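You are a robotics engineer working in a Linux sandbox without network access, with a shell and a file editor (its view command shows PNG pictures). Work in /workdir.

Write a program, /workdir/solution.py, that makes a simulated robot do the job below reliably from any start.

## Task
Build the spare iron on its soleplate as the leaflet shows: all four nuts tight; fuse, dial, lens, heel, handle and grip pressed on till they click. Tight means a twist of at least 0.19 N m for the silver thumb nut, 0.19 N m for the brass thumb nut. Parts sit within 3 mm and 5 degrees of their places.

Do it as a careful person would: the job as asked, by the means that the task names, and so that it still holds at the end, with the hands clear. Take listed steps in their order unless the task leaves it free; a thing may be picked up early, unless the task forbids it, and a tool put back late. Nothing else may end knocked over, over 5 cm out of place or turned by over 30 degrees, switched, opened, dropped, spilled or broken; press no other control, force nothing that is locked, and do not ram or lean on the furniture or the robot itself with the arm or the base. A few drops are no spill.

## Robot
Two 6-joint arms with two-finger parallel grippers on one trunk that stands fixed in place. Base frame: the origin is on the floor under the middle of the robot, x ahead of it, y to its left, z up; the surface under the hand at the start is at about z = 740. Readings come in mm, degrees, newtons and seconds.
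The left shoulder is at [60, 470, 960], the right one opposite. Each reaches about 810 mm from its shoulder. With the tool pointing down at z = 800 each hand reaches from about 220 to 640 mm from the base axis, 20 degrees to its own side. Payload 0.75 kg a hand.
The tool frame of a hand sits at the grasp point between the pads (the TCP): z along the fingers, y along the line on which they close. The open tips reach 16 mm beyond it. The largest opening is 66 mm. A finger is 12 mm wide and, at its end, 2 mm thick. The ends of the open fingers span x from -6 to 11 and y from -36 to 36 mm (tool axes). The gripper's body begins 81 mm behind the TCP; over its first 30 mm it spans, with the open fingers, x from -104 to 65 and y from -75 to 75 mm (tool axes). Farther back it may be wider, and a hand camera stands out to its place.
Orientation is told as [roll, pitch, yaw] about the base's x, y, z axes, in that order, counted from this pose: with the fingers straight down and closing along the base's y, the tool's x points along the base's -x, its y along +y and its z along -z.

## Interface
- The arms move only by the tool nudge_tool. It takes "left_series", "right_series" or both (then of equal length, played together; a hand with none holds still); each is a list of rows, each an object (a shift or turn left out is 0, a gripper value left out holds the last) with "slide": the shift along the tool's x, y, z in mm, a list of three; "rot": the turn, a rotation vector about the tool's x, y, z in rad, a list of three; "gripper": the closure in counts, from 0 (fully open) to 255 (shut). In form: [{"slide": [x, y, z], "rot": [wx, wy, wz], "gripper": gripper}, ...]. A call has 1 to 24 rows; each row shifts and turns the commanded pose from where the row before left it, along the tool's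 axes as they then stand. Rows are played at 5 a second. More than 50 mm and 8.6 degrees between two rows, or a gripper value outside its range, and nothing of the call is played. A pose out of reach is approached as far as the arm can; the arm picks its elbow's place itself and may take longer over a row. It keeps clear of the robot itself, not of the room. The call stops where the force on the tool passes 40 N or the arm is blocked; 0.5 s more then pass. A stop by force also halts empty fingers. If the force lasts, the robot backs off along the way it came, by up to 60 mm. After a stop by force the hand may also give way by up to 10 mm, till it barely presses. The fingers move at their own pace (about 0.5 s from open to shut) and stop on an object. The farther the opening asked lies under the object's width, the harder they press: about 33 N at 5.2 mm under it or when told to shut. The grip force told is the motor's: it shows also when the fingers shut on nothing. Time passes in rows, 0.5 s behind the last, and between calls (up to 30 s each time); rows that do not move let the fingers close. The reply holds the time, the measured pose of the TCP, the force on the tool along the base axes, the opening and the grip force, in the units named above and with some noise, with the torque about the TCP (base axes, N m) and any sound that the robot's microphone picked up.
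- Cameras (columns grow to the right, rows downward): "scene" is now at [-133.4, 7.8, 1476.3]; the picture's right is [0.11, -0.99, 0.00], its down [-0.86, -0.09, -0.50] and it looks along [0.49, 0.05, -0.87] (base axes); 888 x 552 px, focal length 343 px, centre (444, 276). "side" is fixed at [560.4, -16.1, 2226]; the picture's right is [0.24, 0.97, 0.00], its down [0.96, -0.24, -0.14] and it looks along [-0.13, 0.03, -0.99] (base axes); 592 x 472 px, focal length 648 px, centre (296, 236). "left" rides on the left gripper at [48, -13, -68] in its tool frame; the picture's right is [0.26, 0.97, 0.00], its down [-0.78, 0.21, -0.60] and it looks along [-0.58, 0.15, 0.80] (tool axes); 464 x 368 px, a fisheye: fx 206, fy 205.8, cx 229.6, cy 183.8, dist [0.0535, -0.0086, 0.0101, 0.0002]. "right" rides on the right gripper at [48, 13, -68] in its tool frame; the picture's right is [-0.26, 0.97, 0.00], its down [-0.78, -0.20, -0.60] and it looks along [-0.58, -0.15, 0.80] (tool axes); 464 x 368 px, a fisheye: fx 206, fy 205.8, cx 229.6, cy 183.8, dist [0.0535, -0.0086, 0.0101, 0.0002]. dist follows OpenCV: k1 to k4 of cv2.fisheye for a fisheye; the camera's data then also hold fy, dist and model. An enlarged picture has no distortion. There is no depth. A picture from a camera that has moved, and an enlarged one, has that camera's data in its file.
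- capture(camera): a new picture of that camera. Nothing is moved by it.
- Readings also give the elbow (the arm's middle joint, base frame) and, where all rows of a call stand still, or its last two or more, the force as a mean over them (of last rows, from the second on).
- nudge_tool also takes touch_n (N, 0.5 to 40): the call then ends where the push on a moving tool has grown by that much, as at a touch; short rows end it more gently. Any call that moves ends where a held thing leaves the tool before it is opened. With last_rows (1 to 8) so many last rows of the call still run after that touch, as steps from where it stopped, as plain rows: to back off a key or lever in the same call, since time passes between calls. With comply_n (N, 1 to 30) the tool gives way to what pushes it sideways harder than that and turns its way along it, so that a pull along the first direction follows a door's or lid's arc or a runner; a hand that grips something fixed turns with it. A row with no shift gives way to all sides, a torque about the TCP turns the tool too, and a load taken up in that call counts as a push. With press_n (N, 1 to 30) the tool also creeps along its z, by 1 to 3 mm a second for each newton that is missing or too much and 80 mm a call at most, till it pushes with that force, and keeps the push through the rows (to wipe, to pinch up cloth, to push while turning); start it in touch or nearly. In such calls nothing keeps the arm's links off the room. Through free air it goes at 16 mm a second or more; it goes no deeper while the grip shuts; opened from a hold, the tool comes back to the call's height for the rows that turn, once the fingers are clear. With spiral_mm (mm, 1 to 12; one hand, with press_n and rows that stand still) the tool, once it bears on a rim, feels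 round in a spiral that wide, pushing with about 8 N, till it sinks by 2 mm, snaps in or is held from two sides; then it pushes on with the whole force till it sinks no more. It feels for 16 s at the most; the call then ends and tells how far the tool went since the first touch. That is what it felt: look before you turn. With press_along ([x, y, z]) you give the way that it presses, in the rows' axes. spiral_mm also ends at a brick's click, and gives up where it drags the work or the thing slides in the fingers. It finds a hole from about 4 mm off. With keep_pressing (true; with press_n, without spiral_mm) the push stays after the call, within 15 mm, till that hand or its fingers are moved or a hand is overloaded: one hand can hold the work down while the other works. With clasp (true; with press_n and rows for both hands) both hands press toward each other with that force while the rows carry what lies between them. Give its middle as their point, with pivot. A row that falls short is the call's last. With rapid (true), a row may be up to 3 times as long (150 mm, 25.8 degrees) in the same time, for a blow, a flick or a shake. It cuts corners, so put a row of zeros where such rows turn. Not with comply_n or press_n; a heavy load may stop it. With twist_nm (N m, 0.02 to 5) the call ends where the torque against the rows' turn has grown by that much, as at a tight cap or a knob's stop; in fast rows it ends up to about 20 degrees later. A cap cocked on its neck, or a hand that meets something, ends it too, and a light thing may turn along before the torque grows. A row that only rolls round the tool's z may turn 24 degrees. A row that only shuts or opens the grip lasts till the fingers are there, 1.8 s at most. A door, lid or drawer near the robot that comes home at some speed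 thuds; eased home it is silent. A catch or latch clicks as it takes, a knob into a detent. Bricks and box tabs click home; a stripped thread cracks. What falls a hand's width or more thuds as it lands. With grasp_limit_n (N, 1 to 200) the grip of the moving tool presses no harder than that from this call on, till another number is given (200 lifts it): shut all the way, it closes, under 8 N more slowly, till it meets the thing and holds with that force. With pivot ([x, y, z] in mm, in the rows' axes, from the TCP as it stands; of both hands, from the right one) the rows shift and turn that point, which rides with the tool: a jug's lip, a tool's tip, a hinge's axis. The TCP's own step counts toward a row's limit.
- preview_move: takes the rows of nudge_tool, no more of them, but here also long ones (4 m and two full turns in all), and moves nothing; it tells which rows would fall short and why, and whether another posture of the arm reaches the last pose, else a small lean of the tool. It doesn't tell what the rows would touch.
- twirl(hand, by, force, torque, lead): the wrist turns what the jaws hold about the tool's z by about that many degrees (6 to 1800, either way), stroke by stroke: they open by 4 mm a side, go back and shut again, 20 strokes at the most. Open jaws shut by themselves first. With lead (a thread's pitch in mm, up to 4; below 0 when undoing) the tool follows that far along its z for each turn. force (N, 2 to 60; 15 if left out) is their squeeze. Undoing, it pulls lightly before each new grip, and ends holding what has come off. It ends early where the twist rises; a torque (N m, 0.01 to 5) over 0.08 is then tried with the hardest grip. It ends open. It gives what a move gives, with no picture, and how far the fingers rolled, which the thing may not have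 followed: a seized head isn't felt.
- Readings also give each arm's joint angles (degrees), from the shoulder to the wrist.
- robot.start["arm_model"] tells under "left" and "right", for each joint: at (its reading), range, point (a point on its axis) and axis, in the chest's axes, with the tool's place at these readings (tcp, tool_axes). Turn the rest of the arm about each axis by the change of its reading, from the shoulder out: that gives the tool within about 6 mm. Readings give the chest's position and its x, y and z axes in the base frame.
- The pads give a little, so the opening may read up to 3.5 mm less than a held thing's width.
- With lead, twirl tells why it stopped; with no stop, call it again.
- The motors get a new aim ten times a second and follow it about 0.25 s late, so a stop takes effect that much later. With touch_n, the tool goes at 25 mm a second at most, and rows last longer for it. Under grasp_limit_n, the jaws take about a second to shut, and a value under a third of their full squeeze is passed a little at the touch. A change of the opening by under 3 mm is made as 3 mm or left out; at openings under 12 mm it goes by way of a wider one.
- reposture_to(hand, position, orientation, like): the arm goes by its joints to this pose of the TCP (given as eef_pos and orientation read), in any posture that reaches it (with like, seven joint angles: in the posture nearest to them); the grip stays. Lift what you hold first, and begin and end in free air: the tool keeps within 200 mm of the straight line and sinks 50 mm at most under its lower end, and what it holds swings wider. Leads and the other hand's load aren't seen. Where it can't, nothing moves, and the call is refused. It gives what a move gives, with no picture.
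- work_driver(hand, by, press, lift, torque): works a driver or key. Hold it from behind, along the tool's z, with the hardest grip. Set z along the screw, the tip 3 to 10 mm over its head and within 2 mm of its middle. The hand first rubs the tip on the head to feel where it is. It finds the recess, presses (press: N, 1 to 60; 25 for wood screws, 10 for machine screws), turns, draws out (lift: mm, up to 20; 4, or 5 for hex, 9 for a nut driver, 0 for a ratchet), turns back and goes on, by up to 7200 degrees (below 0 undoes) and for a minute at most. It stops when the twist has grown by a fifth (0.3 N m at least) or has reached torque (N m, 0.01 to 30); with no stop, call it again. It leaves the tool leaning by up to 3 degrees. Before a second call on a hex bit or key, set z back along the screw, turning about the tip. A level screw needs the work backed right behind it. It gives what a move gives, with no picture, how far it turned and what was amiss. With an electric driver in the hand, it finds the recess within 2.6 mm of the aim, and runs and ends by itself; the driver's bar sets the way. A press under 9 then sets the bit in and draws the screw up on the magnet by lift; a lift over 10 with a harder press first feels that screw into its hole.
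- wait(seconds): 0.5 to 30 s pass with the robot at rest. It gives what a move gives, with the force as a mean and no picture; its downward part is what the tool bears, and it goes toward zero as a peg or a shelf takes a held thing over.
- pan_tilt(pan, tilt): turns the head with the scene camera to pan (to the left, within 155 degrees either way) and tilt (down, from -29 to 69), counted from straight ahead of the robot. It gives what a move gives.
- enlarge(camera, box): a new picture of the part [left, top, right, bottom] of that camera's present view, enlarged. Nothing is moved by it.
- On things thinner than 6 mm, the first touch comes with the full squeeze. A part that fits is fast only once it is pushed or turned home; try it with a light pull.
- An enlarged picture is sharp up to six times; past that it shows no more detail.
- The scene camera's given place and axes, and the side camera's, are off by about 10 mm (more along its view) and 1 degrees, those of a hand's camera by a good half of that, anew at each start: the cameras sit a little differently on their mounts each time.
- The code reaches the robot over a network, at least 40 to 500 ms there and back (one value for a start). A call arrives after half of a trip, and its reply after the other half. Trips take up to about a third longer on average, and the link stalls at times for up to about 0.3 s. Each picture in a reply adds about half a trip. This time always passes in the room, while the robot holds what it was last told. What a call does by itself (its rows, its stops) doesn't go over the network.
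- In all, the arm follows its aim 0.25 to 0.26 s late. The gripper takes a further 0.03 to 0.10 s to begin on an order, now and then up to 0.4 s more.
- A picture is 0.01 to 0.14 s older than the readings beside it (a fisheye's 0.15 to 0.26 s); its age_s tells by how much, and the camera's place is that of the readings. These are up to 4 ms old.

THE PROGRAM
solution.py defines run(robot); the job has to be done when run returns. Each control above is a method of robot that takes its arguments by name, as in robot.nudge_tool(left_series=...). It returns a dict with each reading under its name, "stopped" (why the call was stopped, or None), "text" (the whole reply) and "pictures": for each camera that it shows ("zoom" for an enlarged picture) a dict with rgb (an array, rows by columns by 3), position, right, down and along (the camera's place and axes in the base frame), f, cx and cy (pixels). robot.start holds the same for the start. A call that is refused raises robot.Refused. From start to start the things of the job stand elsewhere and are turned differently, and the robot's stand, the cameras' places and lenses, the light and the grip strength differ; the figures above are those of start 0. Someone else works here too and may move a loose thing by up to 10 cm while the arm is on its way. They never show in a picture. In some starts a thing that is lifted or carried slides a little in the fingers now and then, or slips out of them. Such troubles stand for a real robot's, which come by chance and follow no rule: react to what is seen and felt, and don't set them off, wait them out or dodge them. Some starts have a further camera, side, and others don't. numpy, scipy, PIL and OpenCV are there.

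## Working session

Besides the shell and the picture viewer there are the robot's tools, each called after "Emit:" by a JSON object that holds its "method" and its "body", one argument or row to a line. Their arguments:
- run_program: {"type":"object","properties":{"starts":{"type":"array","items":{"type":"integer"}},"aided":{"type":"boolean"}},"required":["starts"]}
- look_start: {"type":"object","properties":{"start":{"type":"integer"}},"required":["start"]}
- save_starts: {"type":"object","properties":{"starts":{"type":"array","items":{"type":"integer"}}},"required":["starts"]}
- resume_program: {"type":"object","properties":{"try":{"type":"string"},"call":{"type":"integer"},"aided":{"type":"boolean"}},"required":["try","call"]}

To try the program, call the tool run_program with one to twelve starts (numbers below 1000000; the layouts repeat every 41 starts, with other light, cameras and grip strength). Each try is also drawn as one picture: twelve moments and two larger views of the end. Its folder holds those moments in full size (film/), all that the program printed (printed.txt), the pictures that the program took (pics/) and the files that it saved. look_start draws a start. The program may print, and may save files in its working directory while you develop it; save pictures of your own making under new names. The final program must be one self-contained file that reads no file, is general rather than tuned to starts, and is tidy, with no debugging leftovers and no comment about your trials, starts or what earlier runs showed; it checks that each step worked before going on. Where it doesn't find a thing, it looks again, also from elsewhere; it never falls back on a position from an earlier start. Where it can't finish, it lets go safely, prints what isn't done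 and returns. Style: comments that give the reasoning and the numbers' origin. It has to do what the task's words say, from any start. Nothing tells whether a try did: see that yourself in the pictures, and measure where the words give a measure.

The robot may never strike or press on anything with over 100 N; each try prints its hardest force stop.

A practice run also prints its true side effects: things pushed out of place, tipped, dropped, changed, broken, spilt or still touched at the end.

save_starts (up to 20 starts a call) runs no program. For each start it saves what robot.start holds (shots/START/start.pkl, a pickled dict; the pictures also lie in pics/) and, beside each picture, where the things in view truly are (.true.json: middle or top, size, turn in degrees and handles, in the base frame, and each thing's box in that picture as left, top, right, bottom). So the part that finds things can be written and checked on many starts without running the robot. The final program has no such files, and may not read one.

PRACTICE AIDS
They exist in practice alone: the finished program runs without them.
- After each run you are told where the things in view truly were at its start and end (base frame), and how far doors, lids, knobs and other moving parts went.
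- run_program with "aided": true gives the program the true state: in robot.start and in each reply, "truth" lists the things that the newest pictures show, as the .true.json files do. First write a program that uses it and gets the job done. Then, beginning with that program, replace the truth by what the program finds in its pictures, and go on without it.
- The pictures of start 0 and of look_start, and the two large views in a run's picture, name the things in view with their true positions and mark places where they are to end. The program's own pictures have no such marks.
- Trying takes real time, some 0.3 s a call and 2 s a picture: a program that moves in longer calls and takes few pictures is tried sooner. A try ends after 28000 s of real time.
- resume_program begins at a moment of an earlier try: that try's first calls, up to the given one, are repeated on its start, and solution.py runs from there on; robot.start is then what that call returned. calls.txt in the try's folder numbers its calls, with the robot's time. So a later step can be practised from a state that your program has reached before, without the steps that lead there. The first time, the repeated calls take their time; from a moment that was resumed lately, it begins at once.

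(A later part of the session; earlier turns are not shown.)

```bash
cd /workdir; cat src/40_arm.py
```

```text
# ---------------------------------------------------------------------------------------------------------------------
# The arms. All poses here are true poses in the bench's axes; joint angles are those that the motors read.
# ---------------------------------------------------------------------------------------------------------------------

# Links, from robot.start["arm_model"]: the upper arm is cranked, 300 mm along and 60 mm across.
UPPER_ARM, CRANK, FOREARM, HAND = math.hypot(300, 60), math.atan2(60, 300), 300.0, 199.8
DOWN = np.diag([-1.0, 1.0, -1.0])  # the tool's axes at roll, pitch and yaw 0
# A little inside the real ranges (the shoulder's ends at 70), and away from a straight elbow (11) and wrist (0).
JOINT_RANGE = np.radians([[-120, 120], [-80, 69], [28, 155], [-130, 130], [7, 120], [-171, 171]])
STIFFNESS = np.array([150, 500, 400, 150, 115, 30]) * 1e3  # N mm per radian, from pressing on the table


def spin(axis, angles):
    """Rotation matrices about y (1) or z (2) for an array of angles."""
    R = np.zeros((*np.shape(angles), 3, 3))
    i, j = (axis + 1) % 3, (axis + 2) % 3
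    R[..., axis, axis] = 1
    R[..., i, i] = R[..., j, j] = np.cos(angles)
    R[..., j, i] = np.sin(angles)
    R[..., i, j] = -R[..., j, i]
    return R


def forward(q):
    """The tool's pose from the shoulder, for one set of joint angles or an array of them."""
    q = np.moveaxis(np.asarray(q), -1, 0)
    waist = spin(2, q[0])
    forearm = waist @ spin(1, q[1] + q[2])
    T = np.zeros((*q.shape[1:], 4, 4))
    T[..., :3, :3] = forearm @ spin(2, q[3]) @ spin(1, q[4]) @ spin(2, q[5])
    T[..., :3, 3] = UPPER_ARM * (waist @ spin(1, q[1] + CRANK))[..., 2] + FOREARM * forearm[..., 2] + HAND * T[..., :3, 2]
    T[..., 3, 3] = 1
    return T


def inverse(T):
    """The joint angles (elbow up, wrist bent down) for poses from the shoulder. Toward a pose that is beyond
    reach the arm stretches till its elbow is 14 degrees from straight."""
    x, y, z = np.moveaxis(T[..., :3, 3] - HAND * T[..., :3, 2], -1, 0)
    bend = np.arccos(np.clip((x * x + y * y + z * z - UPPER_ARM ** 2 - FOREARM ** 2) / (2 * UPPER_ARM * FOREARM), -1, 0.97))
    waist, elbow = np.arctan2(y, x), bend + CRANK
    shoulder = np.arctan2(np.hypot(x, y), z) - np.arctan2(FOREARM * np.sin(bend), UPPER_ARM + FOREARM * np.cos(bend)) - CRANK
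    M = np.swapaxes(spin(2, waist) @ spin(1, shoulder + elbow), -1, -2) @ T[..., :3, :3]
    return np.stack([waist, shoulder, elbow, np.arctan2(M[..., 1, 2], M[..., 0, 2]),
                     np.arccos(np.clip(M[..., 2, 2], -1, 1)), np.arctan2(M[..., 2, 1], -M[..., 2, 0])], -1)


def wrist_radius(q):
    return UPPER_ARM * np.sin(q[..., 1] + CRANK) + FOREARM * np.sin(q[..., 1] + q[..., 2])


def range_left(q):
    """How far (radians) the joint nearest to the end of its range is from it; negative beyond it."""
    return np.minimum(q - JOINT_RANGE[:, 0], JOINT_RANGE[:, 1] - q).min(-1)


def joint_room(q):
    """The same, where the wrist must also clear the trunk: it stays 135 mm ahead of the shoulders, at 100 mm a radian."""
    return np.minimum(range_left(q), (wrist_radius(q) * np.cos(q[..., 0]) - 135) / 100)


def eased(length):
    """Fractions of a way that is so many full rows long: it starts within two rows and stops within three."""
    for n in itertools.count(1):
        k = np.arange(n)
        steps = np.minimum(1, np.minimum((k + 1) / 2, (n - k) / 3))
        if steps.sum() >= length:
            return np.cumsum(steps) / steps.sum()


class Trouble(Exception):
    """A step did not go as planned."""


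class Missing(Trouble):
    """A part is not where it was thought to be."""


class Arm:
    """One arm with its hand camera.

    The readings are some degrees off the true pose. A Kalman filter learns why from every picture of the bench. Its
    state is the offset of each joint, the part of that which changes with posture, the sag of three joints, and small
    errors in the places of the shoulder and of the tool.
    """
    OFFSETS, LOCAL, SAG, SHOULDER, TOOL = slice(0, 6), slice(6, 12), slice(12, 15), slice(15, 21), slice(21, 27)
    LOCAL_SPREAD = np.radians([0.08, 0.1, 0.1, 0.2, 0.2, 0.2])

    def __init__(self, robot, side):
        self.robot, self.side = robot, side
        self.way = 1 if side == "left" else -1
        self.shoulder = shift(60, 470 * self.way, 960)
        self.base = shift(0, 0, -TABLE_Z)  # the robot's base in the bench's axes, once the bench is found
        self.state = np.zeros(27)
        self.covariance = np.diag(np.square([*np.radians([1, 1.3, 1.3, 2.3, 2, 2.3]), *self.LOCAL_SPREAD,
                                             *np.radians([0.7, 0.7, 0.7]), 16, 16, 2, *np.radians([0.15, 0.15, 1]),
                                             0.5, 0.5, 0.5, *np.radians([0.3, 0.3, 0.3])]))
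        self.clicked = False  # whether a click has been heard since this was last reset
        self.read(robot.start)
        self.aim, self.last_seen = self.q.copy(), self.q.copy()
        self.moving = np.ones(6)  # the way each joint was last driven
        self.adrift = False  # whether the robot has changed the commanded pose by itself
        self.shifts = 0  # the calls that have shifted the commanded pose since it was last set
        self.load = 0.0  # the weight (N) for which the commands make up
        self.wide = View(robot.start["pictures"][side])
        self.backdrop = self.wide.rgb
        self.told_mount = self.mount = inv(self.shoulder @ forward(self.q)) @ self.wide.T

    # Where the tool is --------------------------------------------------------------------------------------------

    def read(self, reply):
        told = pose(Rotation.from_euler("xyz", reply[self.side + "_orientation"], degrees=True).as_matrix() @ DOWN,
                    reply[self.side + "_eef_pos"])
        self.q = inverse(inv(self.shoulder) @ told)
        self.width, self.squeeze = reply[self.side + "_width"], reply[self.side + "_finger_force"]
        self.force = self.base[:3, :3] @ reply[self.side + "_force"]
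        self.torque = self.base[:3, :3] @ reply[self.side + "_torque"]
        self.clicked |= "snap" in reply["text"]
        self.reply = reply

    def nearness(self, q):
        """How much of the posture's own error, as last seen, still holds at q."""
        return np.exp(-np.linalg.norm((q - self.last_seen) * [1, 1, 1, 0.5, 0.5, 0.3], axis=-1, keepdims=True) / 0.35)

    def joint_errors(self, q, state):
        errors = state[self.OFFSETS] + self.nearness(q) * state[self.LOCAL]
        pitch = q[..., 1] + q[..., 2]
        errors[..., [1, 2, 4]] += state[self.SAG] * np.stack([wrist_radius(q) / 500 - 1, np.sin(pitch) - 1,
                                                              np.sin(pitch + q[..., 4])], -1)
        return errors

    def tool(self, q=None, state=None):
        q, state = self.q if q is None else q, self.state if state is None else state
        return (from_six(state[self.SHOULDER]) @ self.base @ self.shoulder @ forward(q + self.joint_errors(q, state))
                @ from_six(state[self.TOOL]))

    def joints(self, T):
        """The joint angles that put the tool at T (one pose or an array of them)."""
        true = inverse(inv(from_six(self.state[self.SHOULDER]) @ self.base @ self.shoulder) @ T
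                       @ inv(from_six(self.state[self.TOOL])))
        return true - self.joint_errors(true - self.joint_errors(true, self.state), self.state)

    def sensitivity(self, point):
        """How the hand's true pose (shift at a point, turn) changes with each number of the filter's state."""
        back = inv(self.tool())
        moves = [shift(-point) @ self.tool(state=self.state + 1e-5 * e) @ back @ shift(point) for e in np.eye(27)]
        return np.array([six(move) for move in moves]).T / 1e-5

    def uncertainty(self, point):
        """The covariance of the hand's true pose, about a point."""
        keep = np.ones(27)
        keep[self.LOCAL] = near = self.nearness(self.q)[0]
        self.state, self.last_seen = self.state * keep, self.q.copy()
        self.covariance = self.covariance * np.outer(keep, keep)
        self.covariance[self.LOCAL, self.LOCAL] += np.diag(self.LOCAL_SPREAD ** 2) * max(1 - near ** 2, 0.01)
        J = self.sensitivity(point)
        return J @ self.covariance @ J.T

    def learn(self, found, landmark):
        """Takes in the fit of a landmark. It seemed displaced by as much as the hand truly is the other way."""
        J = self.sensitivity(landmark.middle)
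        prior = np.linalg.inv(J @ self.covariance @ J.T)
        gain = self.covariance @ J.T @ prior
        self.state = self.state - gain @ found.step
        self.covariance = self.covariance - gain @ (np.linalg.inv(prior) - np.linalg.inv(prior + found.information)) @ gain.T

    # Looking ------------------------------------------------------------------------------------------------------

    def find_mount(self):
        """Finds where the camera truly sits (up to 20 mm from where it is said to) from the open fingers in its pictures.
        They are black, so the brightest that each pixel has been shows them against a pale background."""
        picture, shape = self.robot.capture(camera=self.side)["pictures"][self.side], fingers(self.width)
        self.wide = View(picture)
        self.backdrop = np.maximum(self.backdrop, self.wide.rgb)
        # The fingers' creases can be taken for their outline, so the search goes by their silhouette alone.
        silhouette, view = (View({**picture, "rgb": rgb}, self.wide.gains)
                            for rgb in (np.dstack([cv2.subtract(self.backdrop.max(2), 70)] * 3), self.backdrop))
        silhouette.T = view.T = self.told_mount

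        def borne_out(T):
            """The share of the fingertips' outline that has a paler picture outside it than inside."""
            edges = Edges(view, shape, T, count=1500)
            tips = edges.outline & (edges.X[:, 2] > -15)
            inner, outer = (view.colours((edges.p + way * edges.normals)[None])[0].mean(1) for way in (-2, 2))
            return (tips & (outer > 1.5 * inner + 10)).sum() / max(tips.sum(), 20)

        found = max((locate([silhouette], shape, shift(view.T[:3, :3] @ guess), doubt(4, 0.5), tries=1, enough=1, count=500)
                     for guess in itertools.product((-9, 0, 9), (-9, 0, 9), (-18, -6, 6, 18))),
                    key=lambda candidate: candidate.support + (candidate.count and borne_out(candidate.T)))
        found = fit([view], shape, found.T, doubt(4, 0.5), reaches=(4, 3), count=500, prior=np.eye(4))
        note("mount", self.side, found.support, borne_out(found.T), apply(found.T, TIP) - TIP)
        if not found.count or borne_out(found.T) < 0.9:
            return False
        self.mount = inv(found.T) @ self.told_mount
        return True

    def take(self, picture):
        """A view from a picture of this hand's camera, whose told place also gives the newest joint angles."""
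        view = View(picture, self.wide.gains)
        self.q = inverse(inv(self.shoulder) @ view.T @ inv(self.told_mount))
        view.q, view.T = self.q, self.tool() @ self.mount
        return view

    def look(self):
        return self.take(self.robot.capture(camera=self.side)["pictures"][self.side])

    def zoom(self, points, margin=10):
        """An enlarged view of points, at 5.5 pixels to the mm at most: finer than that, knurls hide the outlines."""
        self.wide.T = self.tool() @ self.mount
        p = np.clip(self.wide.project(points), 0, self.wide.size)
        least = self.wide.size[0] * self.wide.f[0] / 5.5 / np.linalg.norm(np.mean(points, 0) - self.wide.T[:3, 3])
        side = float(np.clip(max(np.ptp(p, axis=0).max() + 2 * margin, least), 78, 300))
        low = np.clip((p.min(0) + p.max(0) - side) / 2, 0, self.wide.size - side)
        reply = self.robot.enlarge(camera=self.side, box=[int(b) for b in (*low, *(low + side))])
        return self.take(reply["pictures"]["zoom"])

    def blinds(self):
        """The fingers, as a screen for this hand's pictures."""
        return fingers(self.width), self.tool()

    def sight(self, landmark, views, screens, tries=6, stray=0.0):
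        """Fits a landmark to the views and, if they bear it out, corrects the filter and the views' poses by it.
        It lies loose, and may have strayed by so many mm. The hand then takes its bearings from where it is now."""
        leeway = np.zeros(27)
        leeway[self.SHOULDER] = np.square([stray, stray, 0, 0, 0, stray / 300])
        self.covariance = self.covariance + np.diag(leeway)
        covariance = self.uncertainty(landmark.middle)
        for view in views:
            view.T = self.tool(view.q) @ self.mount
        found = locate(views, landmark, np.eye(4), covariance, [self.blinds(), *screens], tries, count=500)
        note("sight", "", found.support, found.count, found.step[:3], np.degrees(found.step[3:]), found.surprise)
        # The farther it may have strayed, the more it takes to rule out a chance fit.
        if found.support < (0.5 if stray > 2 else 0.4) or found.count < (160 if stray > 2 else 60) or found.surprise > 40:
            self.covariance = self.covariance - np.diag(leeway)
            return False
        self.learn(found, landmark)
        for view in views:
            view.T = self.tool(view.q) @ self.mount
        return True

    # Moving -------------------------------------------------------------------------------------------------------

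    @staticmethod
    def lag(q, moving=0):
        """How far the command must lead each joint: gravity's sag, and friction the way the joint is moving.
        Both grow at the shoulder with the arm's reach. Measured by moving each joint to and fro."""
        reach = wrist_radius(q)
        sag = np.radians([0, -0.2 - 0.0025 * reach, -0.35, 0, -0.05, 0])
        return sag + moving * np.radians([0.14, 0.42 + 0.0014 * reach, 0.35, 0.17, 0.25, 0.17])

    @staticmethod
    def give(q, point):
        """How far each joint gives way to a newton that pushes a point of the tool up, and how far (mm) that point."""
        heights = forward(q + 1e-5 * np.eye(7, 6))[:, 2] @ (*point, 1)
        levers = (heights[:6] - heights[6]) / 1e-5
        return levers / STIFFNESS, levers @ (levers / STIFFNESS)

    def command(self, q, moving=0, push=0.0, point=TIP):
        """The angles to command for the joints to be at q, moving one way or the other, and for a push down."""
        return q + self.lag(q, moving) + self.give(q, point)[0] * (self.load - push)

    def play(self, aims, opening=None, **options):
        """Commands the joint angles, a set per row. Returns why the robot stopped, or None."""
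        rows, here, longest = [], forward(self.aim), 3 if options.get("rapid") else 1
        for there in forward(np.array(aims)):
            move = inv(here) @ there
            pieces = math.ceil(max(np.linalg.norm(move[:3, 3]) / 49, np.linalg.norm(vector_of(move)) / rad(8.5), 1e-9) / longest)
            stages = [blend(here, there, k / pieces) for k in range(pieces + 1)]
            for step in (six(inv(a) @ b) for a, b in zip(stages, stages[1:])):
                rows.append({"slide": step[:3].round(4).tolist(), "rot": step[3:].round(7).tolist()})
            here = there
        if opening is not None:
            rows[0]["gripper"] = int(round(255 * (1 - min(opening, OPEN) / OPEN)))
        self.aim, self.shifts = np.array(aims[-1]), self.shifts + 1
        for first in range(0, len(rows), 24):
            self.read(self.robot.nudge_tool(**{self.side + "_series": rows[first:first + 24]}, **options))
            stopped = self.reply["stopped"] or "out of reach" in self.reply["text"] and "a row fell short"
            if stopped:
                self.aim = self.q.copy()
                self.regain_command()
                if "left the tool" in stopped:
                    raise Missing("the part slipped out of the fingers")
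                return stopped
        return None

    def place_by_joints(self, aim, **like):
        """An absolute move, after which the commanded pose is known exactly. The rows only ever shift it."""
        T = self.shoulder @ forward(aim)
        angles = Rotation.from_matrix(T[:3, :3] @ DOWN).as_euler("xyz", degrees=True)
        self.read(self.robot.reposture_to(hand=self.side, position=T[:3, 3].tolist(), orientation=angles.tolist(), **like))
        self.aim, self.adrift, self.shifts = aim, False, 0

    def start_up(self):
        """Parks beside the robot, out of the head camera's view of the bench."""
        self.parked = inverse(inv(self.shoulder) @ pose(DOWN, (230, 520 * self.way, 1050)))
        self.place_by_joints(self.parked)

    def regain_command(self):
        """A stop leaves the commanded pose some mm from the reading. A move to where the tool is sets it anew."""
        try:
            self.place_by_joints(self.command(self.q), like=self.reply[self.side + "_joint angles"])
        except self.robot.Refused:
            self.adrift = True

    def follow(self, path, opening=None, push=0, **options):
        """Follows a path of joint angles, leading them by their lag. A new opening is made before the move."""
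        if range_left(np.array(path)).min() < rad(-3.5):
            raise Trouble("a move would leave the arm's reach")
        aims, previous = [] if opening is None else [self.aim], self.q
        for q in path:
            self.moving = np.where(abs(q - previous) > rad(0.004), np.sign(q - previous), self.moving)
            aims.append(self.command(q, self.moving, push))
            previous = q
        return self.play(aims, opening, **options)

    def timed(self, waypoints, speed, pace=7.3):
        """Rows along waypoints in joint space, at a speed in mm a second and a pace in degrees a row."""
        waypoints = np.array(waypoints)
        poses = forward(waypoints)
        turns = Rotation.from_matrix(np.swapaxes(poses[:-1, :3, :3], 1, 2) @ poses[1:, :3, :3]).magnitude()
        lengths = np.maximum(np.linalg.norm(np.diff(poses[:, :3, 3], axis=0), axis=1) / (speed / 5),
                             np.maximum(turns, abs(np.diff(waypoints, axis=0)).max(1) * 0.7) / rad(pace))
        along = np.concatenate([[0], np.cumsum(lengths + 1e-9)])
        return np.column_stack([np.interp(eased(along[-1]) * along[-1], along, joint) for joint in waypoints.T])

    def line(self, T, speed=100, **options):
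        """Goes straight to a pose."""
        here = self.tool()
        return self.follow(self.timed(self.joints(np.array([blend(here, T, t) for t in np.linspace(0, 1, 9)])), speed), **options)

    def rise(self, height, speed=80):
        return self.line(shift(0, 0, height) @ self.tool(), speed)

    def hoist(self, height, weight):
        """Lifts a load of so many newtons. Friction may call for 5 more. False if it does not come up even so."""
        goal, self.load = shift(0, 0, height) @ self.tool(), weight
        stopped = self.line(goal, 80)
        note("hoist0", "", self.offset(goal))
        while not stopped and self.offset(goal)[2] < -5 and self.load < weight + 5:
            self.load = min(self.load + (-self.offset(goal)[2] - 2) / self.give(self.q, TIP)[1], weight + 5)
            stopped = self.line(goal, 80)
        note("hoist", "", self.load, self.offset(goal), wrist_radius(self.q), np.hypot(*forward(self.q)[:2, 3]), stopped)
        self.load = weight
        return not stopped and self.offset(goal)[2] >= -5.5

    def draw_off(self, point, radius):
        """Raises a part by 12 mm off a peg. A pull aside would jam it there, so it goes by short, well-aimed steps,
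        and is wiggled if it lags behind them."""
        start = self.tool()
        for height in (3, 6, 9, 12):
            self.step(shift(0, 0, height) @ start)
            note("draw", "", height, self.offset(start, point))
            if self.offset(start, point)[2] < height - 3.5:
                self.stir(shift(0, 0, height) @ start, point, radius, 1.5, push=-4)

    def step(self, T, push=0.0, point=TIP, lead=1.0):
        """One row toward a pose close by, pushing down at a point of the tool with so many newtons. lead is the share
        of the joints' friction that is made up for."""
        q = self.joints(T)
        self.moving = lead * np.clip((q - push * self.give(q, point)[0] - self.q) / rad(0.06), -1, 1)
        return self.play([self.command(q, self.moving, push, point)])

    def offset(self, T, point=TIP):
        """How far a point of the tool is from where it would be at pose T."""
        return apply(self.tool(), point) - apply(T, point)

    def settle(self, T, point=TIP, within=0.7, rounds=4):
        """Trims the pose sideways. Each small move lands within about 0.8 mm, so it may take a few."""
        for _ in range(rounds):
            off = self.offset(T, point)
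            if np.hypot(*off[:2]) < within and abs(off[2]) < 2.5:
                break
            self.step(T)

    def lower(self, T, point=TIP, end=0.0, stride=3.0, push=0.0, search=()):
        """Lets the tool down in strides till it is at the height end above pose T, and returns the height reached.

        Friction in the joints drowns the force reading, so a touch shows only as strides that make no headway. The
        tool then pushes, and slides to each of the sideways shifts in search, till it sinks again or all are tried.
        """
        lowest = height = self.offset(T, point)[2]
        stalls, side = 0, np.zeros(2)
        while height > end + 0.8 and stalls < 2 + (len(search) + 1 if push else 0):
            if stalls < 2:
                stopped = self.step(shift(*side, max(lowest - stride, end) - 1.5 * stalls) @ T)
            else:
                side = side if stalls == 2 else search[stalls - 3]
                stopped = self.step(shift(*side, min(height, lowest + 1) - 1) @ T, push, point)
            height = self.offset(T, point)[2]
            if stopped:
                break
            stalls = 0 if height < lowest - (0.6 if stalls < 2 else 1.5) else stalls + 1
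            lowest = min(lowest, height) if stalls < 3 else lowest
        return height

    def stir(self, T, point, radius, reach, push=5):
        """Wiggles a part (of that radius, at a point of the tool) that is caught on an edge, pushing it down lightly.
        It is drawn to and fro through its aim in ever new directions, reach mm each way, and twisted by as much."""
        height, beats = self.offset(T, point)[2] - 0.3 * push, 2 * math.pi * (np.arange(18) + 1)
        poses = [shift(0, 0, height) @ shift(rot_z(beat / 26 + reach)[:3, 0] * reach * math.sin(beat / 6))
                 @ turn(UP * reach / max(radius, 50) * math.sin(beat / 9), apply(T, point)) @ T for beat in beats]
        return self.follow(self.joints(np.array(poses)), push=push)

    def relax(self):
        """Commands the pose that the tool has, so that it neither pushes nor creeps."""
        self.play([self.command(self.q)])

    def steady(self):
        """Holds still in free air. The commanded pose drifts by a mm in a hundred calls, so now and then it is set anew."""
        if self.shifts > 20:
            self.regain_command()
        else:
            self.relax()

    def grip(self, opening):
        """Opens or shuts the fingers with the arm relaxed. A stop by force halts them, and they are then told again."""
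        for _ in range(3):
            if not self.play([self.command(self.q)] * 2, opening):
                return


def pointing(at, heading, lean, roll=0.0):
    """A tool pose whose fingertips are at a point, leaning toward a heading. At roll 0 the camera is underneath."""
    return shift(at) @ rot_z(heading) @ rot_y(-lean) @ pose(DOWN) @ rot_z(roll) @ shift(-TIP)


# ---------------------------------------------------------------------------------------------------------------------
# The head camera
# ---------------------------------------------------------------------------------------------------------------------

def top_view(view, xs, ys, z):
    """The colours that a view shows on a level grid (rows along y), and where it shows any."""
    X, Y = np.meshgrid(xs, ys)
    p = view.project(np.dstack([X, Y, np.full_like(X, z)]))
    return view.colours(p), view.inside(p, 1)


class Head:
    def __init__(self, robot):
        self.robot = robot
        self.wide = self.base = None

    def find_bench(self):
        """Finds the bench, and so the robot's base in the bench's axes. Other head angles are tried if need be."""
        for pan, tilt in ((0, 50), (0, 42), (12, 52), (-12, 52), (0, 60)):
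            self.robot.pan_tilt(pan=pan, tilt=tilt)
            view = self.wide = View(self.robot.capture(camera="scene")["pictures"]["scene"])
            guess = self.rough_bench(view)
            found = locate([view], BENCH, guess, doubt(12, (1, 1, 2.5)), tries=6, enough=0.6, count=600)
            if found.support > 0.4 and found.count > 300:
                # The table is level and its height known; the rest of the fit's pose is the camera's error.
                level = shift(*found.T[:2, 3], TABLE_Z) @ rot_z(math.atan2(found.T[1, 0], found.T[0, 0]))
                view.T, self.base = inv(found.T) @ view.T, inv(level)
                return
        raise Trouble("the jig and its boards are not in sight")

    @staticmethod
    def rough_bench(view, cell=6):
        """Slides and turns the pattern of two wooden boards with the slate jig between them over the table."""
        xs, ys = np.arange(-300, 1300, cell, float), np.arange(-900, 900, cell, float)
        colours, seen = top_view(view, xs, ys, TABLE_Z + BOARD_TOP)
        picture = ((likeness(colours, np.array(WOOD)) - likeness(colours, np.array(SLATE))) * seen).astype(np.float32)
        half = 85
        X, Y = np.meshgrid(*[np.arange(-half, half + 1) * cell] * 2)
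        best = (-np.inf,)
        for yaw in np.radians(np.arange(-180, 180, 3)):
            x, y = X * math.cos(yaw) + Y * math.sin(yaw), Y * math.cos(yaw) - X * math.sin(yaw)
            beyond = np.maximum(abs(abs(x) - 305) - 150, abs(y + 20) - 165)  # distance outside the nearer board
            pattern = (beyond < 0) * 1.0 - (beyond > 0) * (beyond < 30) - (abs(x) < 128) * (abs(y) < 80) * 1.5
            scores = cv2.matchTemplate(picture, pattern.astype(np.float32), cv2.TM_CCORR)
            row, column = np.unravel_index(scores.argmax(), scores.shape)
            best = max(best, (scores[row, column], xs[column + half], ys[row + half], yaw))
        return shift(best[1], best[2], TABLE_Z) @ rot_z(best[3])

    def enlarge(self, middle, width):
        """An enlarged view, so many pixels of the wide one across, about one of its pixels."""
        size = np.minimum(self.wide.size * width / self.wide.size[0], self.wide.size)
        low = np.clip(middle - size / 2, 0, self.wide.size - size)
        reply = self.robot.enlarge(camera="scene", box=[int(b) for b in (*low, *(low + size))])
        view = View(reply["pictures"]["zoom"], self.wide.gains)
        view.T = self.wide.T
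        return view

    def zoom(self, points, margin=8):
        p = self.wide.project(points)
        extent = (np.ptp(p, axis=0) + 2 * margin) / self.wide.size
        return self.enlarge((p.min(0) + p.max(0)) / 2, self.wide.size[0] * max(*extent, 1 / 6))
```

```bash
cd /workdir; cat dev/plans.py dev/e15.py dev/dry.py dev/shv.py dev/note.py; cat /tmp/dry_a.txt | tail -n +11
```

```text
E,I,P,S,B,T,SP,F,SK,H,BR,HE,L,D,HA,G='element','insulator','pressure plate','silver nut','terminal block','thermostat','spacer','fuse','skirt','hood','brass nut','heel','lens','dial','handle','grip'
LIMIT=2700
PLANS={}
import fcntl,traceback,resource,contextlib
@contextlib.contextmanager
def slot(n=3):
    f=open('/tmp/slot%d.lock'%(os.getpid()%n),'w'); fcntl.flock(f,fcntl.LOCK_EX)
    try: yield
    finally: f.close()
_find=Search.find
def find_locked(s,kinds):
    with slot(): return _find(s,kinds)
Search.find=find_locked
class Late(Exception): pass
_play=Arm.play; PLAY_LOG=open('play.txt','w') if START>=0 else None
def play_logged(s,aims,opening=None,**k):
    try: return _play(s,aims,opening,**k)
    finally:
        PLAY_LOG.write(' '.join(['%d %d %d'%(s.robot.n,s.way,len(aims))]+['%.5f'%x for x in (*aims[-1],*s.q,*s.moving,s.load,*s.reply[s.side+'_force'],*s.reply[s.side+'_torque'],s.width)])+'\n'); PLAY_LOG.flush()
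Arm.play=play_logged
def run(robot):
    robot=Spy(robot); job=Job(robot); NOTE['job']=job
    plan_=PLANS.get(START,PLANS.get(None)); t0=time.process_time(); res=[]
    _do=job.do; count={}
    def do(step):
        if not count:
            for f in plan_ or ():
                if callable(f): f(job)
        count[step.name]=count.get(step.name,0)+1
        if plan_ is not None and count[step.name]>plan_.count(step.name): return
        c0=job.arms[0].reply['clock']; c0=max(a.reply['clock'] for a in job.arms); note('STEP',step)
        try: _do(step); ok='ok'
        except Trouble as e:
            ok='FAIL'; note('FAILED',step,e)
            if plan_ is None: raise
            job.recover(step,e)
        finally: res.append('%s:%s%.0f'%(step.name[:5],'' if step.done else 'FAIL',max(a.reply['clock'] for a in job.arms)-c0))
    job.do=do
    _note=Spy.note
    def tick(r):
        _note(robot,r)
        if r.get('clock',0)>LIMIT and not NOTE.get('late'): NOTE['late']=1; raise Late()
    robot.note=tick
    for stage in (job.build,job.finish):
        try: stage()
        except (Trouble,robot.Refused,Late) as e: print('Stopped',repr(e)[:150]); note('STOP','',repr(e))
        except Exception as e: print('CRASH',repr(e)[:150]); note('CRASH','',traceback.format_exc())
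    print(' '.join(res),'cpu %.0f mem %d'%(time.process_time()-t0,resource.getrusage(0).ru_maxrss/1024))
# kinematic dry run: perfect perception, no contacts
exec(open('/workdir/dev/dv.py').read())
import traceback
VERB=os.environ.get('V')
OUT=[]
def note(tag,who,*a):
    if a and isinstance(a[0],Fit): return
    l='t%.0f %s %s %s'%(R.clock,tag,getattr(who,'name',who),' '.join(('%.1f'%x if isinstance(x,(float,np.floating)) else str(np.round(x)) if isinstance(x,np.ndarray) else str(x)) for x in a))
    OUT.append((tag,who,a,l))
    if VERB: print(l)
class Fake:
    class Refused(Exception): pass
    def __init__(s):
        s.start=pickle.load(open('/workdir/shots/0/start.pkl','rb')); s.clock=0; s.r=dict(s.start); s.calls=0; s.low=1
    def reply(s,a,stopped=None):
        q=a.aim-Arm.lag(a.aim,a.moving)-a.give(a.aim,TIP)[0]*a.load; T=a.shoulder@forward(q)
        s.r[a.side+'_eef_pos']=T[:3,3]; s.r[a.side+'_orientation']=Rotation.from_matrix(T[:3,:3]@DOWN).as_euler('xyz',degrees=True)
        s.r['stopped']=stopped; s.r['text']='snap'; s.calls+=1; return dict(s.r)
    def nudge_tool(s,**k):
        side='left' if 'left_series' in k else 'right'; a=J.arms[side=='right']; rows=k[side+'_series']; s.clock+=len(rows)*.2+.8
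        if 'gripper' in rows[0]:
            g=rows[0]['gripper']; s.r[side+'_width']=66*(1-g/255) if g<255 else s.width; s.r[side+'_finger_force']=25*(g==255); s.clock+=.5
        return s.reply(a)
    def reposture_to(s,hand,**k):
        s.clock+=1.5; return s.reply(J.arms[hand=='right'])
_pl=Arm.place_by_joints
def pl(self,aim,**k): self.aim=aim; _pl(self,aim,**k)
Arm.place_by_joints=pl
Arm.zoom=lambda s,*a:None
_follow=Arm.follow
class DJ(Job):
    def views_of(s,*a): R.clock+=2; return []
    def examine(s,part): R.clock+=2; part.examined=True; return True
    def check_hold(s,*a,**k): s.held.T=s.active.tool()@s.in_hand
    def find_home(s,step,views,home): return step.home
    def look_round(s,kind=None,near=None):
        if kind: raise SystemError('look_for')
        return True
    def pick(s,part,route): R.width=route.grasp.width; return Job.pick(s,part,route)
    def release(s):
        p=s.held; Job.release(s)
        if p.fitted: p.T=shift(0,0,7 if s.step.pitch else 0)@s.step.home
    def strokes(s,poses,height,pitch):
        t,_=Job.strokes(s,poses,height,pitch); return t,2*(height-t*pitch<0)
    def go(s,goal,opening=None):
        arm=s.active; load=None if s.held is None else apply(s.in_hand,s.held.shape.cloud(5.0)); room=s.scene.room(s.held)
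        def fol(path,*a,**k):
            P=arm.tool(np.array([blendq for i in range(len(path)-1) for blendq in np.linspace(path[i],path[i+1],4)])) if len(path)>1 else arm.tool(np.array(path))
            g=room.hand_gap(P,arm.width if opening is None else opening,2).min(); gl=99 if load is None else room.gap(P,load,2).min()
            if min(g,gl)<2: note('CLOSE',getattr(s,'step',''),float(g),float(gl))
            return _follow(arm,path,*a,**k)
        arm.follow=fol
        try: Job.go(s,goal,opening)
        finally: del arm.follow
def setup(s):
    global R,J
    R=Fake(); J=DJ(R); parts,boards,leaf,base=pickle.load(open('/workdir/dev/sv_%s.pkl'%s,'rb'))
    sc=J.scene; sc.boards=boards; sc.leaflet=leaf; sc.map_heights()
    sc.parts=[Part(KINDS[n],T,sc.ground,np.array([0,-600,700])) for n,T in parts]; J.scene=sc
    for a in J.arms: a.start_up(); a.base=base; a.mount=camtool(a.side)
    return J
if __name__=='__main__':
  for s in sys.argv[1:]:
    J=setup(s); t0=time.time(); res=[]
    for st in J.steps:
        OUT.clear(); J.step=st
        try: J.do(st)
        except (Trouble,SystemError) as e:
            res.append('%s FAIL(%s)'%(st.name,[l for t,w,a,l in OUT if t=='TROUBLE'][:1])); J.held=None
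            p=st.part or [p for p in J.scene.forgotten if p.kind is st.kind][0]; st.part=p; p.T=st.home; p.fitted=True
            if p not in J.scene.parts: J.scene.parts.append(p)
            continue
        n=sum(t=='width' for t,w,a,l in OUT); cost=[a[0] for t,w,a,l in OUT if t=='route' and a]
        x=['x%d'%n]*(n>1)+['c%.1f'%cost[-1]]*int(cost[-1]>2.2)+['%s%d/%.0f'%(a[0][0],a[1],a[2]) for t,w,a,l in OUT if t=='arc']+[l.split(None,1)[1][:70] for t,w,a,l in OUT if t in('TROUBLE','CLOSE')][:2]
        if x: res.append(st.name[:6]+' '+' '.join(x))
    print(s,'jig',inv(J.arms[0].base)[:2,3].round(),'%.0fs %d calls cpu %.0f:'%(R.clock,R.calls,time.time()-t0),'; '.join(res),flush=True)
src=open('/workdir/dev/dry.py').read().split("if __name__")[0]; exec(src)
VERB=1
for s in sys.argv[1:]:
    J=setup(s)
    for st in J.steps[:14]:
        p=[p for p in J.scene.parts if p.kind is st.kind and not p.fitted][0]; p.T=st.home; p.fitted=True
    J.scene.map_heights(); p=[p for p in J.scene.parts if p.name=='heel'][0]; t0=time.time(); J.shove(p); print(time.time()-t0)
NOTE={'n':0,'job':None,'f':open('notes.txt','w') if 'start' in os.getcwd() else None}
def overlay(view,items,screens):
    k=200/np.percentile(view.rgb.max(2),97); img=np.clip(view.rgb*max(k,1),0,255).astype(np.uint8)
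    for sh,T in items:
        E=Edges(view,sh,T,screens,500)
        for q in np.round(E.p).astype(int): img[q[1],q[0]]=(255,0,255)
    return img
def note(tag,who,*a):
    job=NOTE['job']; arm=job.active
    head='#%d t%.0f %s %s %s'%(job.robot.n,arm.reply['clock'] if arm else 0,arm.side[0] if arm else '-',tag,getattr(who,'name',who))
    if a and isinstance(a[0],Fit):
        f,views=a[0],a[1]; shape=a[2] if len(a)>2 else who.shape; NOTE['n']+=1
        txt='[%d] sup %.2f n%d step %s %s'%(NOTE['n'],f.support,f.count,f.step[:3].round(1),np.degrees(f.step[3:]).round(1))
        img=overlay(views[0],[(shape,f.T)],[arm.blinds()] if arm else [])
        cv2.putText(img,'%d %s'%(NOTE['n'],tag),(4,14),0,.5,(255,0,0),1)
        os.makedirs('fits',exist_ok=True); cv2.imwrite('fits/%03d.jpg'%NOTE['n'],img[...,::-1],[1,92])
    else: txt=' '.join(('%.1f'%x if isinstance(x,(float,np.floating)) else str(np.round(x,1)) if isinstance(x,np.ndarray) else str(x)) for x in a)
    NOTE['f'].write(head+' '+txt+'\n'); NOTE['f'].flush()
10 jig [530. -11.] 1831s 710 calls cpu 15: pressu c7.0; silver l115/27; silver r125/34; brass  l125/34; brass  r125/34; heel x2 c2.9
```

```bash
cd /workdir; export OMP_NUM_THREADS=1 OPENBLAS_NUM_THREADS=1; sed -i 's/s.calls=0; s.low=1/s.calls=0; s.low=1; s.width=0/' dev/dry.py; python3 dev/shv.py 7 11; cat src/55_grasps.py
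```

```text
t3 shove heel [297. 251.  17.] [271. 228.  21.] [1. 0. 0.] 122
t21 shoved heel [ 0. -0. -0.]
1.28132963180542
t3 shove heel [297. 275.  17.] [329. 263.  22.] [-1. -0.  0.] 40
t18 shoved heel [ 0. -0. -0.]
1.334517002105713


# ---------------------------------------------------------------------------------------------------------------------
# How parts are held, and by which arm. The jig lies at the limit of the arms' reach, so the hands have to lean, and
# a part that no single hold takes from where it lies to where it belongs is set down and taken anew on the way.
# ---------------------------------------------------------------------------------------------------------------------

HOVER = 45.0  # how far above a part the hand looks at it
PLAY, LEAST_PLAY = 8.0, 4.0  # how much wider than a part the fingers pass it: as a rule, and where room is short


class Grasp:
    """A tool pose in a part's axes, the part's width there, a cost, and how much higher it may be taken if need be.
    The fingers come straight down, but where one has to get under the part they slide the last so many mm lengthwise."""

    def __init__(self, T, width, cost, slack, slide=0.0):
        self.T, self.width, self.cost, self.slack, self.slide = T, width, cost, slack, slide


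def pinches(at, width, floor, heading=0, cost=0.0, slack=3.0, depth=4.0, leans=(0, 10, 20, 27, 34, 41, 48, 55), slide=0.0):
    """Grasps about a point that lean either way along a heading (degrees) and close across it. The fingertips go past
    the point by depth, or till their lower corner (5 mm from their middle) is at the floor."""
    grasps = []
    for lean in sorted({way * rad(lean) for lean in leans for way in (1, -1)}):
        past = min(depth, (at[2] - floor - 5 * abs(math.sin(lean))) / max(math.cos(lean), 0.1))
        grasps += [Grasp(pointing(at, rad(heading), lean, roll) @ shift(0, 0, past), width, cost, slack, slide)
                   for roll in (0, math.pi)]
    return grasps


def plate_pinches(floor, slack, places=((-12, 0), (-28, 0.3), (-45, 1.2), (3, 0.8))):
    """Grasps across a plate at places along it, each with a cost. Its sides are parallel behind its middle (x = -10),
    and taper ahead of it."""
    return [grasp for x, cost in places
            for grasp in pinches((x, 0, 3), np.interp(x, (-28, -12, 3), (56.5, 55.8, 54)), floor, cost=cost, slack=slack, depth=7)]


def wall_pinches():
    """The skirt is too wide for the hand, and is taken by its wall: at either side, or at the rear. Its long sides do
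    not show how far along them the fingers are, so the camera has to be on the side of the nearer end."""
    sides = [grasp for x, y, slope, end, cost in ((-35, 48.9, -1.5, -1, 0.1), (-50, 49.1, 0.5, -1, 0), (-75, 48, 4, -1, 0.8),
                                                  (10, 44.3, -12, 1, 0.3), (28, 39.7, -17, 1, 0.2))
             for way in (1, -1) for grasp in pinches((x, way * y, 17), 5.2, 9, way * slope, cost, depth=8)
             if grasp.T[0, 0] * end > 0]
    for grasp in sides:
        grasp.cost += 3 * max(-grasp.T[2, 0], 0) ** 2  # from underneath, the camera only grazes the wall
    return sides + pinches((-98.2, 0, 17), 5.2, 9, 90, 1.5, depth=8)


def hood_pinches():
    """The hood is taken by its ridge. A camera that is low beside it sees little but the hood's end."""
    grasps = [grasp for x, width, cost in ((-22, 56, 0), (-45, 57, 0.6), (-5, 55.5, 0.4))
              for grasp in pinches((x, 0, 22), width, 15, cost=cost, depth=6)]
    for grasp in grasps:
        grasp.cost += 3 * max(-grasp.T[2, 0], 0) ** 2
    return grasps


class Kind:
    """A kind of part.

    Its twins are the turns that leave it the same, its doubles those that leave its outline much the same, and its
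    rests are the ways it can lie. A small part has a body (its sizes along x, y and z, the last negative if it can't be
    taken by its ends) by which it can be held however it lies. Its weight (N) counts only where it makes the arm sag.
    """

    def __init__(self, name, grasps, turns=1, either_end=False, rests=(), body=None, doubles=(), weight=0.0):
        self.name, self.shape, self.grasps, self.round = name, SHAPES[name], grasps, turns > 2
        self.spots, self.weight, self.heavy = SPOTS.get(name, ()), weight, weight > 5
        self.doubles = [turn(np.radians(double), self.shape.middle) for double in doubles]
        ends = [np.eye(4)] + [turn((0, math.pi, 0), self.shape.middle)] * either_end
        self.twins = np.array([rot_z(2 * math.pi * k / turns) @ end for k in range(turns) for end in ends])
        self.rests = [shift(0, 0, -apply(R, self.shape.points)[:, 2].min()) @ R for R in (np.eye(4), *rests)]
        self.leeway = []  # turns out of a rest from which it falls back into that rest
        for rest, axis in itertools.product(self.rests[1:] if body else (), range(3)):
            if abs(rest[2, axis]) < 0.1 and body[axis] > 0:
                heading = math.degrees(math.atan2(rest[1, axis], rest[0, axis])) + 90
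                self.take_lying(rest, (0, 0, abs(body[2]) / 2), body[axis], heading)

    def take_lying(self, rest, at, width, heading, cost=1.0):
        """Adds grasps about a point of the part for when it lies in one of its rests."""
        self.grasps += [Grasp(inv(rest) @ grasp.T, width, cost, 2.0)
                        for grasp in pinches(apply(rest, at), width, 1.5, heading, depth=2)]


def on_side(axis, degrees=90):
    return turn(rad(degrees) * np.eye(3)[axis])


KINDS = {kind.name: kind for kind in (
    # The thin plates lie on rails, which lets the fingertips reach below them.
    Kind("element", plate_pinches(-2.5, 3.4)),
    Kind("insulator", plate_pinches(-2.5, 3.4)),
    # The pressure plate swings in the fingers unless they are near its middle: on its sides, or on its pocket's rim.
    Kind("pressure plate", plate_pinches(1.0, 3.0, ((-11, 0), (-18, 0.7), (-4, 0.7))) + pinches((-10, 0, 11), 33, 8.6, 90, 1.5, 0.7)
         + pinches((-10, 0, 11), 38.6, 8.6, 0, 1.5, 0.7), weight=7.2),
    Kind("silver nut", pinches((0, 0, 5.5), 24.7, 1.5), 24, True, [on_side(1)], (24.7, 24.7, 11)),
    # Only 6 mm lie between the terminal block's place and the plates, so across its width it is best held high up.
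    Kind("terminal block", pinches((0, 0, 7), 48, 2, cost=0.2) + pinches((0, 0, 10), 18, 7.5, 90, 0.6, 1.5), 2,
         rests=[on_side(1), on_side(0)], body=(18, 48, -14), doubles=[(0, 0, 0), (0, 180, 0)]),
    # The thermostat's lowest 5.6 mm go into its pocket.
    Kind("thermostat", pinches((0, 0, 11.5), 31.8, 7, slack=2.0) + pinches((0, 0, 11.5), 25.6, 7, 90, slack=2.0), 2,
         rests=[on_side(1), on_side(0)], body=(25.6, 31.8, -15.8)),
    Kind("spacer", pinches((0, 0, 8.5), 16, 3, depth=2.5), 24, True, [on_side(1)], (16, 16, 17)),
    Kind("fuse", pinches((0, 0, 7), 23.7, 2, depth=2) + pinches((0, 0, 7), 13.7, 2, 90, depth=2), 2,
         rests=[on_side(1), on_side(0), on_side(1, 180)], body=(13.7, 23.7, 13.8),
         doubles=[(0, angle, 0) for angle in (0, 90, 180, 270)]),
    Kind("skirt", wall_pinches()),
    Kind("hood", hood_pinches(), weight=1.5),
    Kind("brass nut", pinches((0, 0, 5.5), 24.7, 1.5), 24, True, [on_side(1)], (24.7, 24.7, 11)),
    # The heel is taken by its lug, by the top of its plate, or by the plate's edges.
    Kind("heel", pinches((-1, 0, 5), 36, 1.2) + pinches((-23.3, 0, 40), 6.6, 25, 90, 1.0, depth=7, slide=25)
         + pinches((-23.3, 0, 32), 53, -20, 0, 9, depth=9, leans=range(72, 140, 8)),
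         rests=[on_side(1, 56.9), on_side(1, -90)]),
    Kind("lens", pinches((0, 0, 5.5), 14, 1.2, slack=2.0, depth=1.5), 24, rests=[on_side(1), on_side(1, 180)],
         body=(14, 14, 13), doubles=[(0, 0, 0), (0, 180, 0)]),
    Kind("dial", [grasp for heading in range(0, 180, 15) for grasp in pinches((0, 0, 6), 39.4, 1.5, heading)],
         doubles=[(0, 0, angle) for angle in range(0, 360, 4)]),
    Kind("handle", [grasp for x, width, cost in ((-12, 33.2, 0), (-27, 33.2, 0.3)) for grasp in pinches(
        (x, 0, 46.4), width, 38, cost=cost, depth=7)]),
    Kind("grip", [grasp for x, width, cost in ((-23, 33.4, 0), (-45, 34, 0.8), (0, 33, 0.8)) for grasp in pinches(
        (x, 0, 4), width, -1.0, cost=cost, slack=2.0, depth=6)]))}
# Between its faces, the terminal block can be taken only beside its pins.
for end in (-17, 17):
    KINDS["terminal block"].take_lying(KINDS["terminal block"].rests[1], (0, end, 7), 14, 90, 2.5)
# The heel can't stand. Set down on its lower edge, it leans over onto its lug, 57 degrees from upright.
del KINDS["heel"].rests[0]
KINDS["heel"].leeway = [turn((0, -rad(angle), 0), np.array([-20, 0, -47.5])) for angle in (15, 30, 45)]


def strain(arm, poses, above, reserve=2.5):
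    """A cost for holding the tool at poses, and a height above them: for leaning, and for joints near their limits.
    Plans keep some degrees in reserve, for the part that does not sit in the hand just as planned."""
    room = np.minimum(joint_room(arm.joints(poses)), joint_room(arm.joints(shift(0, 0, above) @ poses)))
    lean = np.arccos(np.clip(-poses[..., 2, 2], -1, 1))
    cost = 0.6 * (lean / rad(45)) ** 2 + 1.5 * np.maximum(1 - room / rad(15), 0) ** 2
    return np.where((room > rad(reserve - 1)) & (lean < rad(64 - reserve)), cost, np.inf)


def overload(arm, poses):
    """A cost for the torque on the shoulder with the pressure plate in the hand. By the links' weights it goes with
    this sum of the wrist's and the tool's reach, and near 1300 mm the shoulder can hold the arm but no longer raise it."""
    q = arm.joints(poses)
    return (np.maximum(1.15 * wrist_radius(q) + np.linalg.norm(forward(q)[..., :2, 3], axis=-1) - 1170, 0) / 60) ** 2


def needed_rise(room, poses, width, allowed):
    """How much higher than the poses the hand has to stay, with its fingers opened round a part of that width, and a
    cost for that. Rather than rise by more than is allowed, the hand makes do with the least of room."""
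    roomy = np.maximum(0.5 - room.hand_gap(poses, min(width + PLAY, OPEN)), 0)
    if np.all(roomy <= allowed):
        return roomy, 0.15 * roomy
    snug = np.maximum(0.5 - room.hand_gap(poses, width + LEAST_PLAY, 1), allowed)
    return np.minimum(roomy, snug), np.where(roomy > allowed, 2 + 0.15 * snug, 0.15 * roomy)


def skew_between(A, B):
    """The degrees between two poses."""
    return math.degrees(np.linalg.norm(vector_of(inv(A) @ B)))


def berth(grasp, skew):
    """The room that a part takes up between fingers that are so many degrees askew to it."""
    return grasp.width + 0.45 * skew


class Station:
    """A pose at which a part is taken or left, with the cost of doing so for each arm, grasp and twin. The pose may be
    askew to that in which the part lies: the fingers turn it as they shut, or it topples when they open."""

    def __init__(self, kind, T, arms, above, lying=None):
        self.kind, self.T, self.skew = kind, T, 0 if lying is None else skew_between(T, lying)
        self.poses = (T @ kind.twins)[None] @ np.array([grasp.T for grasp in kind.grasps])[:, None]
        self.costs = np.full((len(arms), *self.poses.shape[:2]), np.inf)
        # The fingers must point down and, unless one slides under the part, close along a fairly level line.
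        sliding = np.array([[grasp.slide > 0] for grasp in kind.grasps])
        fair = (-self.poses[..., 2, 2] > 0.45) & (sliding | (abs(self.poses[..., 2, 1]) < 0.6))
        for costs, arm in zip(self.costs, arms):
            costs[fair] = strain(arm, self.poses[fair], above) + 0.08 * self.skew
            if kind.heavy:
                costs[fair] += overload(arm, self.poses[fair])

    def check(self, room, drop=None, lying=None):
        """Rules out what collides. A part may be taken higher by its grasp's slack, and let go of higher by drop."""
        itself = Room([(self.kind.shape, self.T if lying is None else lying)])
        for index, grasp in enumerate(self.kind.grasps):
            tried = np.isfinite(self.costs[:, index]).any(0)
            if tried.any():
                poses, allowed = self.poses[index, tried], grasp.slack if drop is None else drop
                width = berth(grasp, 0 if lying is None else self.skew)
                rises, costs = needed_rise(room, poses, width, allowed)
                good = (rises <= allowed) & (itself.hand_gap(poses @ shift(0, 0, -grasp.slide), min(width + PLAY, OPEN), 0) > -3)
                self.costs[:, index, tried] += np.where(good & (width < OPEN - LEAST_PLAY), costs, np.inf)
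        return self

    def avoid(self, tried):
        """Makes the grasps dearer that are much like one of the poses tried."""
        for T in tried:
            near = np.linalg.norm(self.poses[..., :3, :] @ (*TIP, 1) - apply(T, TIP), axis=-1) < 9
            self.costs += near * (abs(self.poses[..., :3, 1] @ T[:3, 1]) > 0.9) * (0.5 + (self.poses[..., :3, 2] @ T[:3, 2] > 0.97))
        return self


# Places to set a part down, in zones: before the jig, where both arms reach, and on either board.
ZONES = ([[(x + dx, y) for y in (-165, -190, -135) for dx in (0, -20, 20)] for x in (0, -60, 60, -110, 110)]
         + [[(way * x, y) for x in xs for y in (-110, -60, -10, -140, 40)] for way in (1, -1) for xs in ((230, 270), (340, 390, 520))])


def resting_places(kind, room):
    """Poses on free, flat ground: for each rest, heading and zone the first that is."""
    for rest in kind.rests:
        spread = kind.round and abs(rest[2, 2]) > 0.99
        for heading in np.radians([0] if spread else range(0, 360 // (2 if len(kind.twins) == 2 and rest[2, 2] > 0.99 else 1), 20)):
            lying = rot_z(heading) @ rest
            footprint = apply(lying, kind.shape.cloud(6.0)) - apply(lying, kind.shape.middle)
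            for zone in ZONES:
                for x, y in zone:
                    points = footprint + (x, y, 0)
                    level = room.top(points, 12).max()
                    if level < 9 and room.bottom(points, 12).min() > level - 0.5:
                        yield shift(*((x, y) - apply(lying, kind.shape.middle)[:2]), level) @ lying
                        break


def releases(kind, T):
    """The poses in which a part can be let go of so as to lie at T."""
    def lowest(S):
        return apply(S, kind.shape.points)[:, 2].min()

    return [T] + [T @ leeway for leeway in kind.leeway if lowest(T @ leeway) > lowest(T) - 0.5]


class Route:
    """The first leg of a part's way: the arm, its grasp, the turn that the shutting fingers give the part, the tool's
    pose in the part's axes after that, and the resting place that the part is taken to, unless that is its home."""

    def __init__(self, cost, arm, grasp, part, starts, target):
        start = min(starts, key=lambda station: station.costs[arm, grasp].min())
        self.cost, self.arm, self.grasp, self.target = cost, arm, part.kind.grasps[grasp], target
        self.skew, self.width = inv(part.T) @ start.T, berth(self.grasp, start.skew)
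        self.hold = part.kind.twins[start.costs[arm, grasp].argmin()] @ self.grasp.T


def plan(part, arms, room, tried, goal=None):
    """The cheapest way for a part to a goal (a station), over up to three stops, or just up. None if there is none.
    It keeps away from tool poses that were tried before."""
    kind, stop_cost = part.kind, 3.0  # every regrasp takes time and can fail
    holding = np.array([grasp.cost for grasp in kind.grasps])
    last = np.zeros((len(arms), len(holding))) if goal is None else goal.costs.min(2)
    starts, stops, checked = [], None, set()

    def least(stations):
        return np.min([station.costs.min(2) for station in stations], 0)

    def best(onward):
        return np.unravel_index((first + onward).argmin(), first.shape)

    for skews in ((0,), (15, -15, 30, -30)) if np.isfinite(last).any() else ():
        starts += [Station(kind, turn(rad(skew) * UP, part.middle()) @ part.T, arms, HOVER, part.T).check(room, lying=part.T)
                   .avoid(tried) for skew in skews]
        first = least(starts) + holding
        if (first + last).min() < first.min() + last.min() + stop_cost:
            return Route((first + last).min(), *best(last), part, starts, None)
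        if stops is None:
            stops = [[Station(kind, T, arms, HOVER, rest) for T in releases(kind, rest)] for rest in resting_places(kind, room)]
            takes, leaves = (np.reshape([least(stop[:count]) for stop in stops], (-1, *last.shape)) for count in (1, None))
        while True:
            # onward[arm, grasp] is the cost of the rest of the way while holding the part so; via is the next stop.
            onward, via, holds = last, np.full(last.shape, -1), None
            for _ in range(3 if stops else 0):
                taking = (takes + holding + onward).reshape(len(stops), -1)
                holds, through = taking.argmin(1), leaves + taking.min(1)[:, None, None] + stop_cost
                via, onward = np.where(through.min(0) < onward, through.argmin(0), via), np.minimum(onward, through.min(0))
            if not np.isfinite((first + onward).min()):
                break
            hold, way = best(onward), []
            while via[hold] >= 0 and len(way) < 4:
                way.append(via[hold])
                hold = np.unravel_index(holds[way[-1]], last.shape)
            if checked.issuperset(way):
                return Route((first + onward).min(), *best(onward), part, starts, stops[way[0]][0].T if way else None)
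            # Collisions take long to check, so only stops that would be used are checked.
            for k in set(way) - checked:
                leaves[k], takes[k] = least([station.check(room) for station in stops[k]]), least(stops[k][:1])
                checked.add(k)
    return None


SHOVE = 50.0  # how far the fingertips go when they shove a part


def shoves(cloud, inward):
    """Spots on a part (given as points) and level directions in which to push there, those first that take it farthest
    inward. A finger slips on a side that it meets at over 28 degrees, and a push off the middle mostly turns the part."""
    middle, options = cloud.mean(0), []
    for angle in np.radians(range(-70, 71, 10)):
        way = rot_z(angle)[:3, :3] @ inward
        along, lanes = (cloud - middle) @ way, np.rint((cloud - middle) @ np.cross(UP, way) / 5)
        firsts = [np.where(lanes == lane, along, np.inf).argmin() for lane in np.unique(lanes)]
        for before, k, after in zip(firsts, firsts[1:], firsts[2:]):
            if max(abs(along[[before, after]] - along[k])) < 5 * math.tan(rad(28)) + 0.5:
                options.append((math.cos(angle) / (1 + (5 * lanes[k]) ** 2 / cloud[:, :2].var(0).sum()), cloud[k].copy(), way))
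    return [option[1:] for option in sorted(options, key=lambda option: -option[0])]
```

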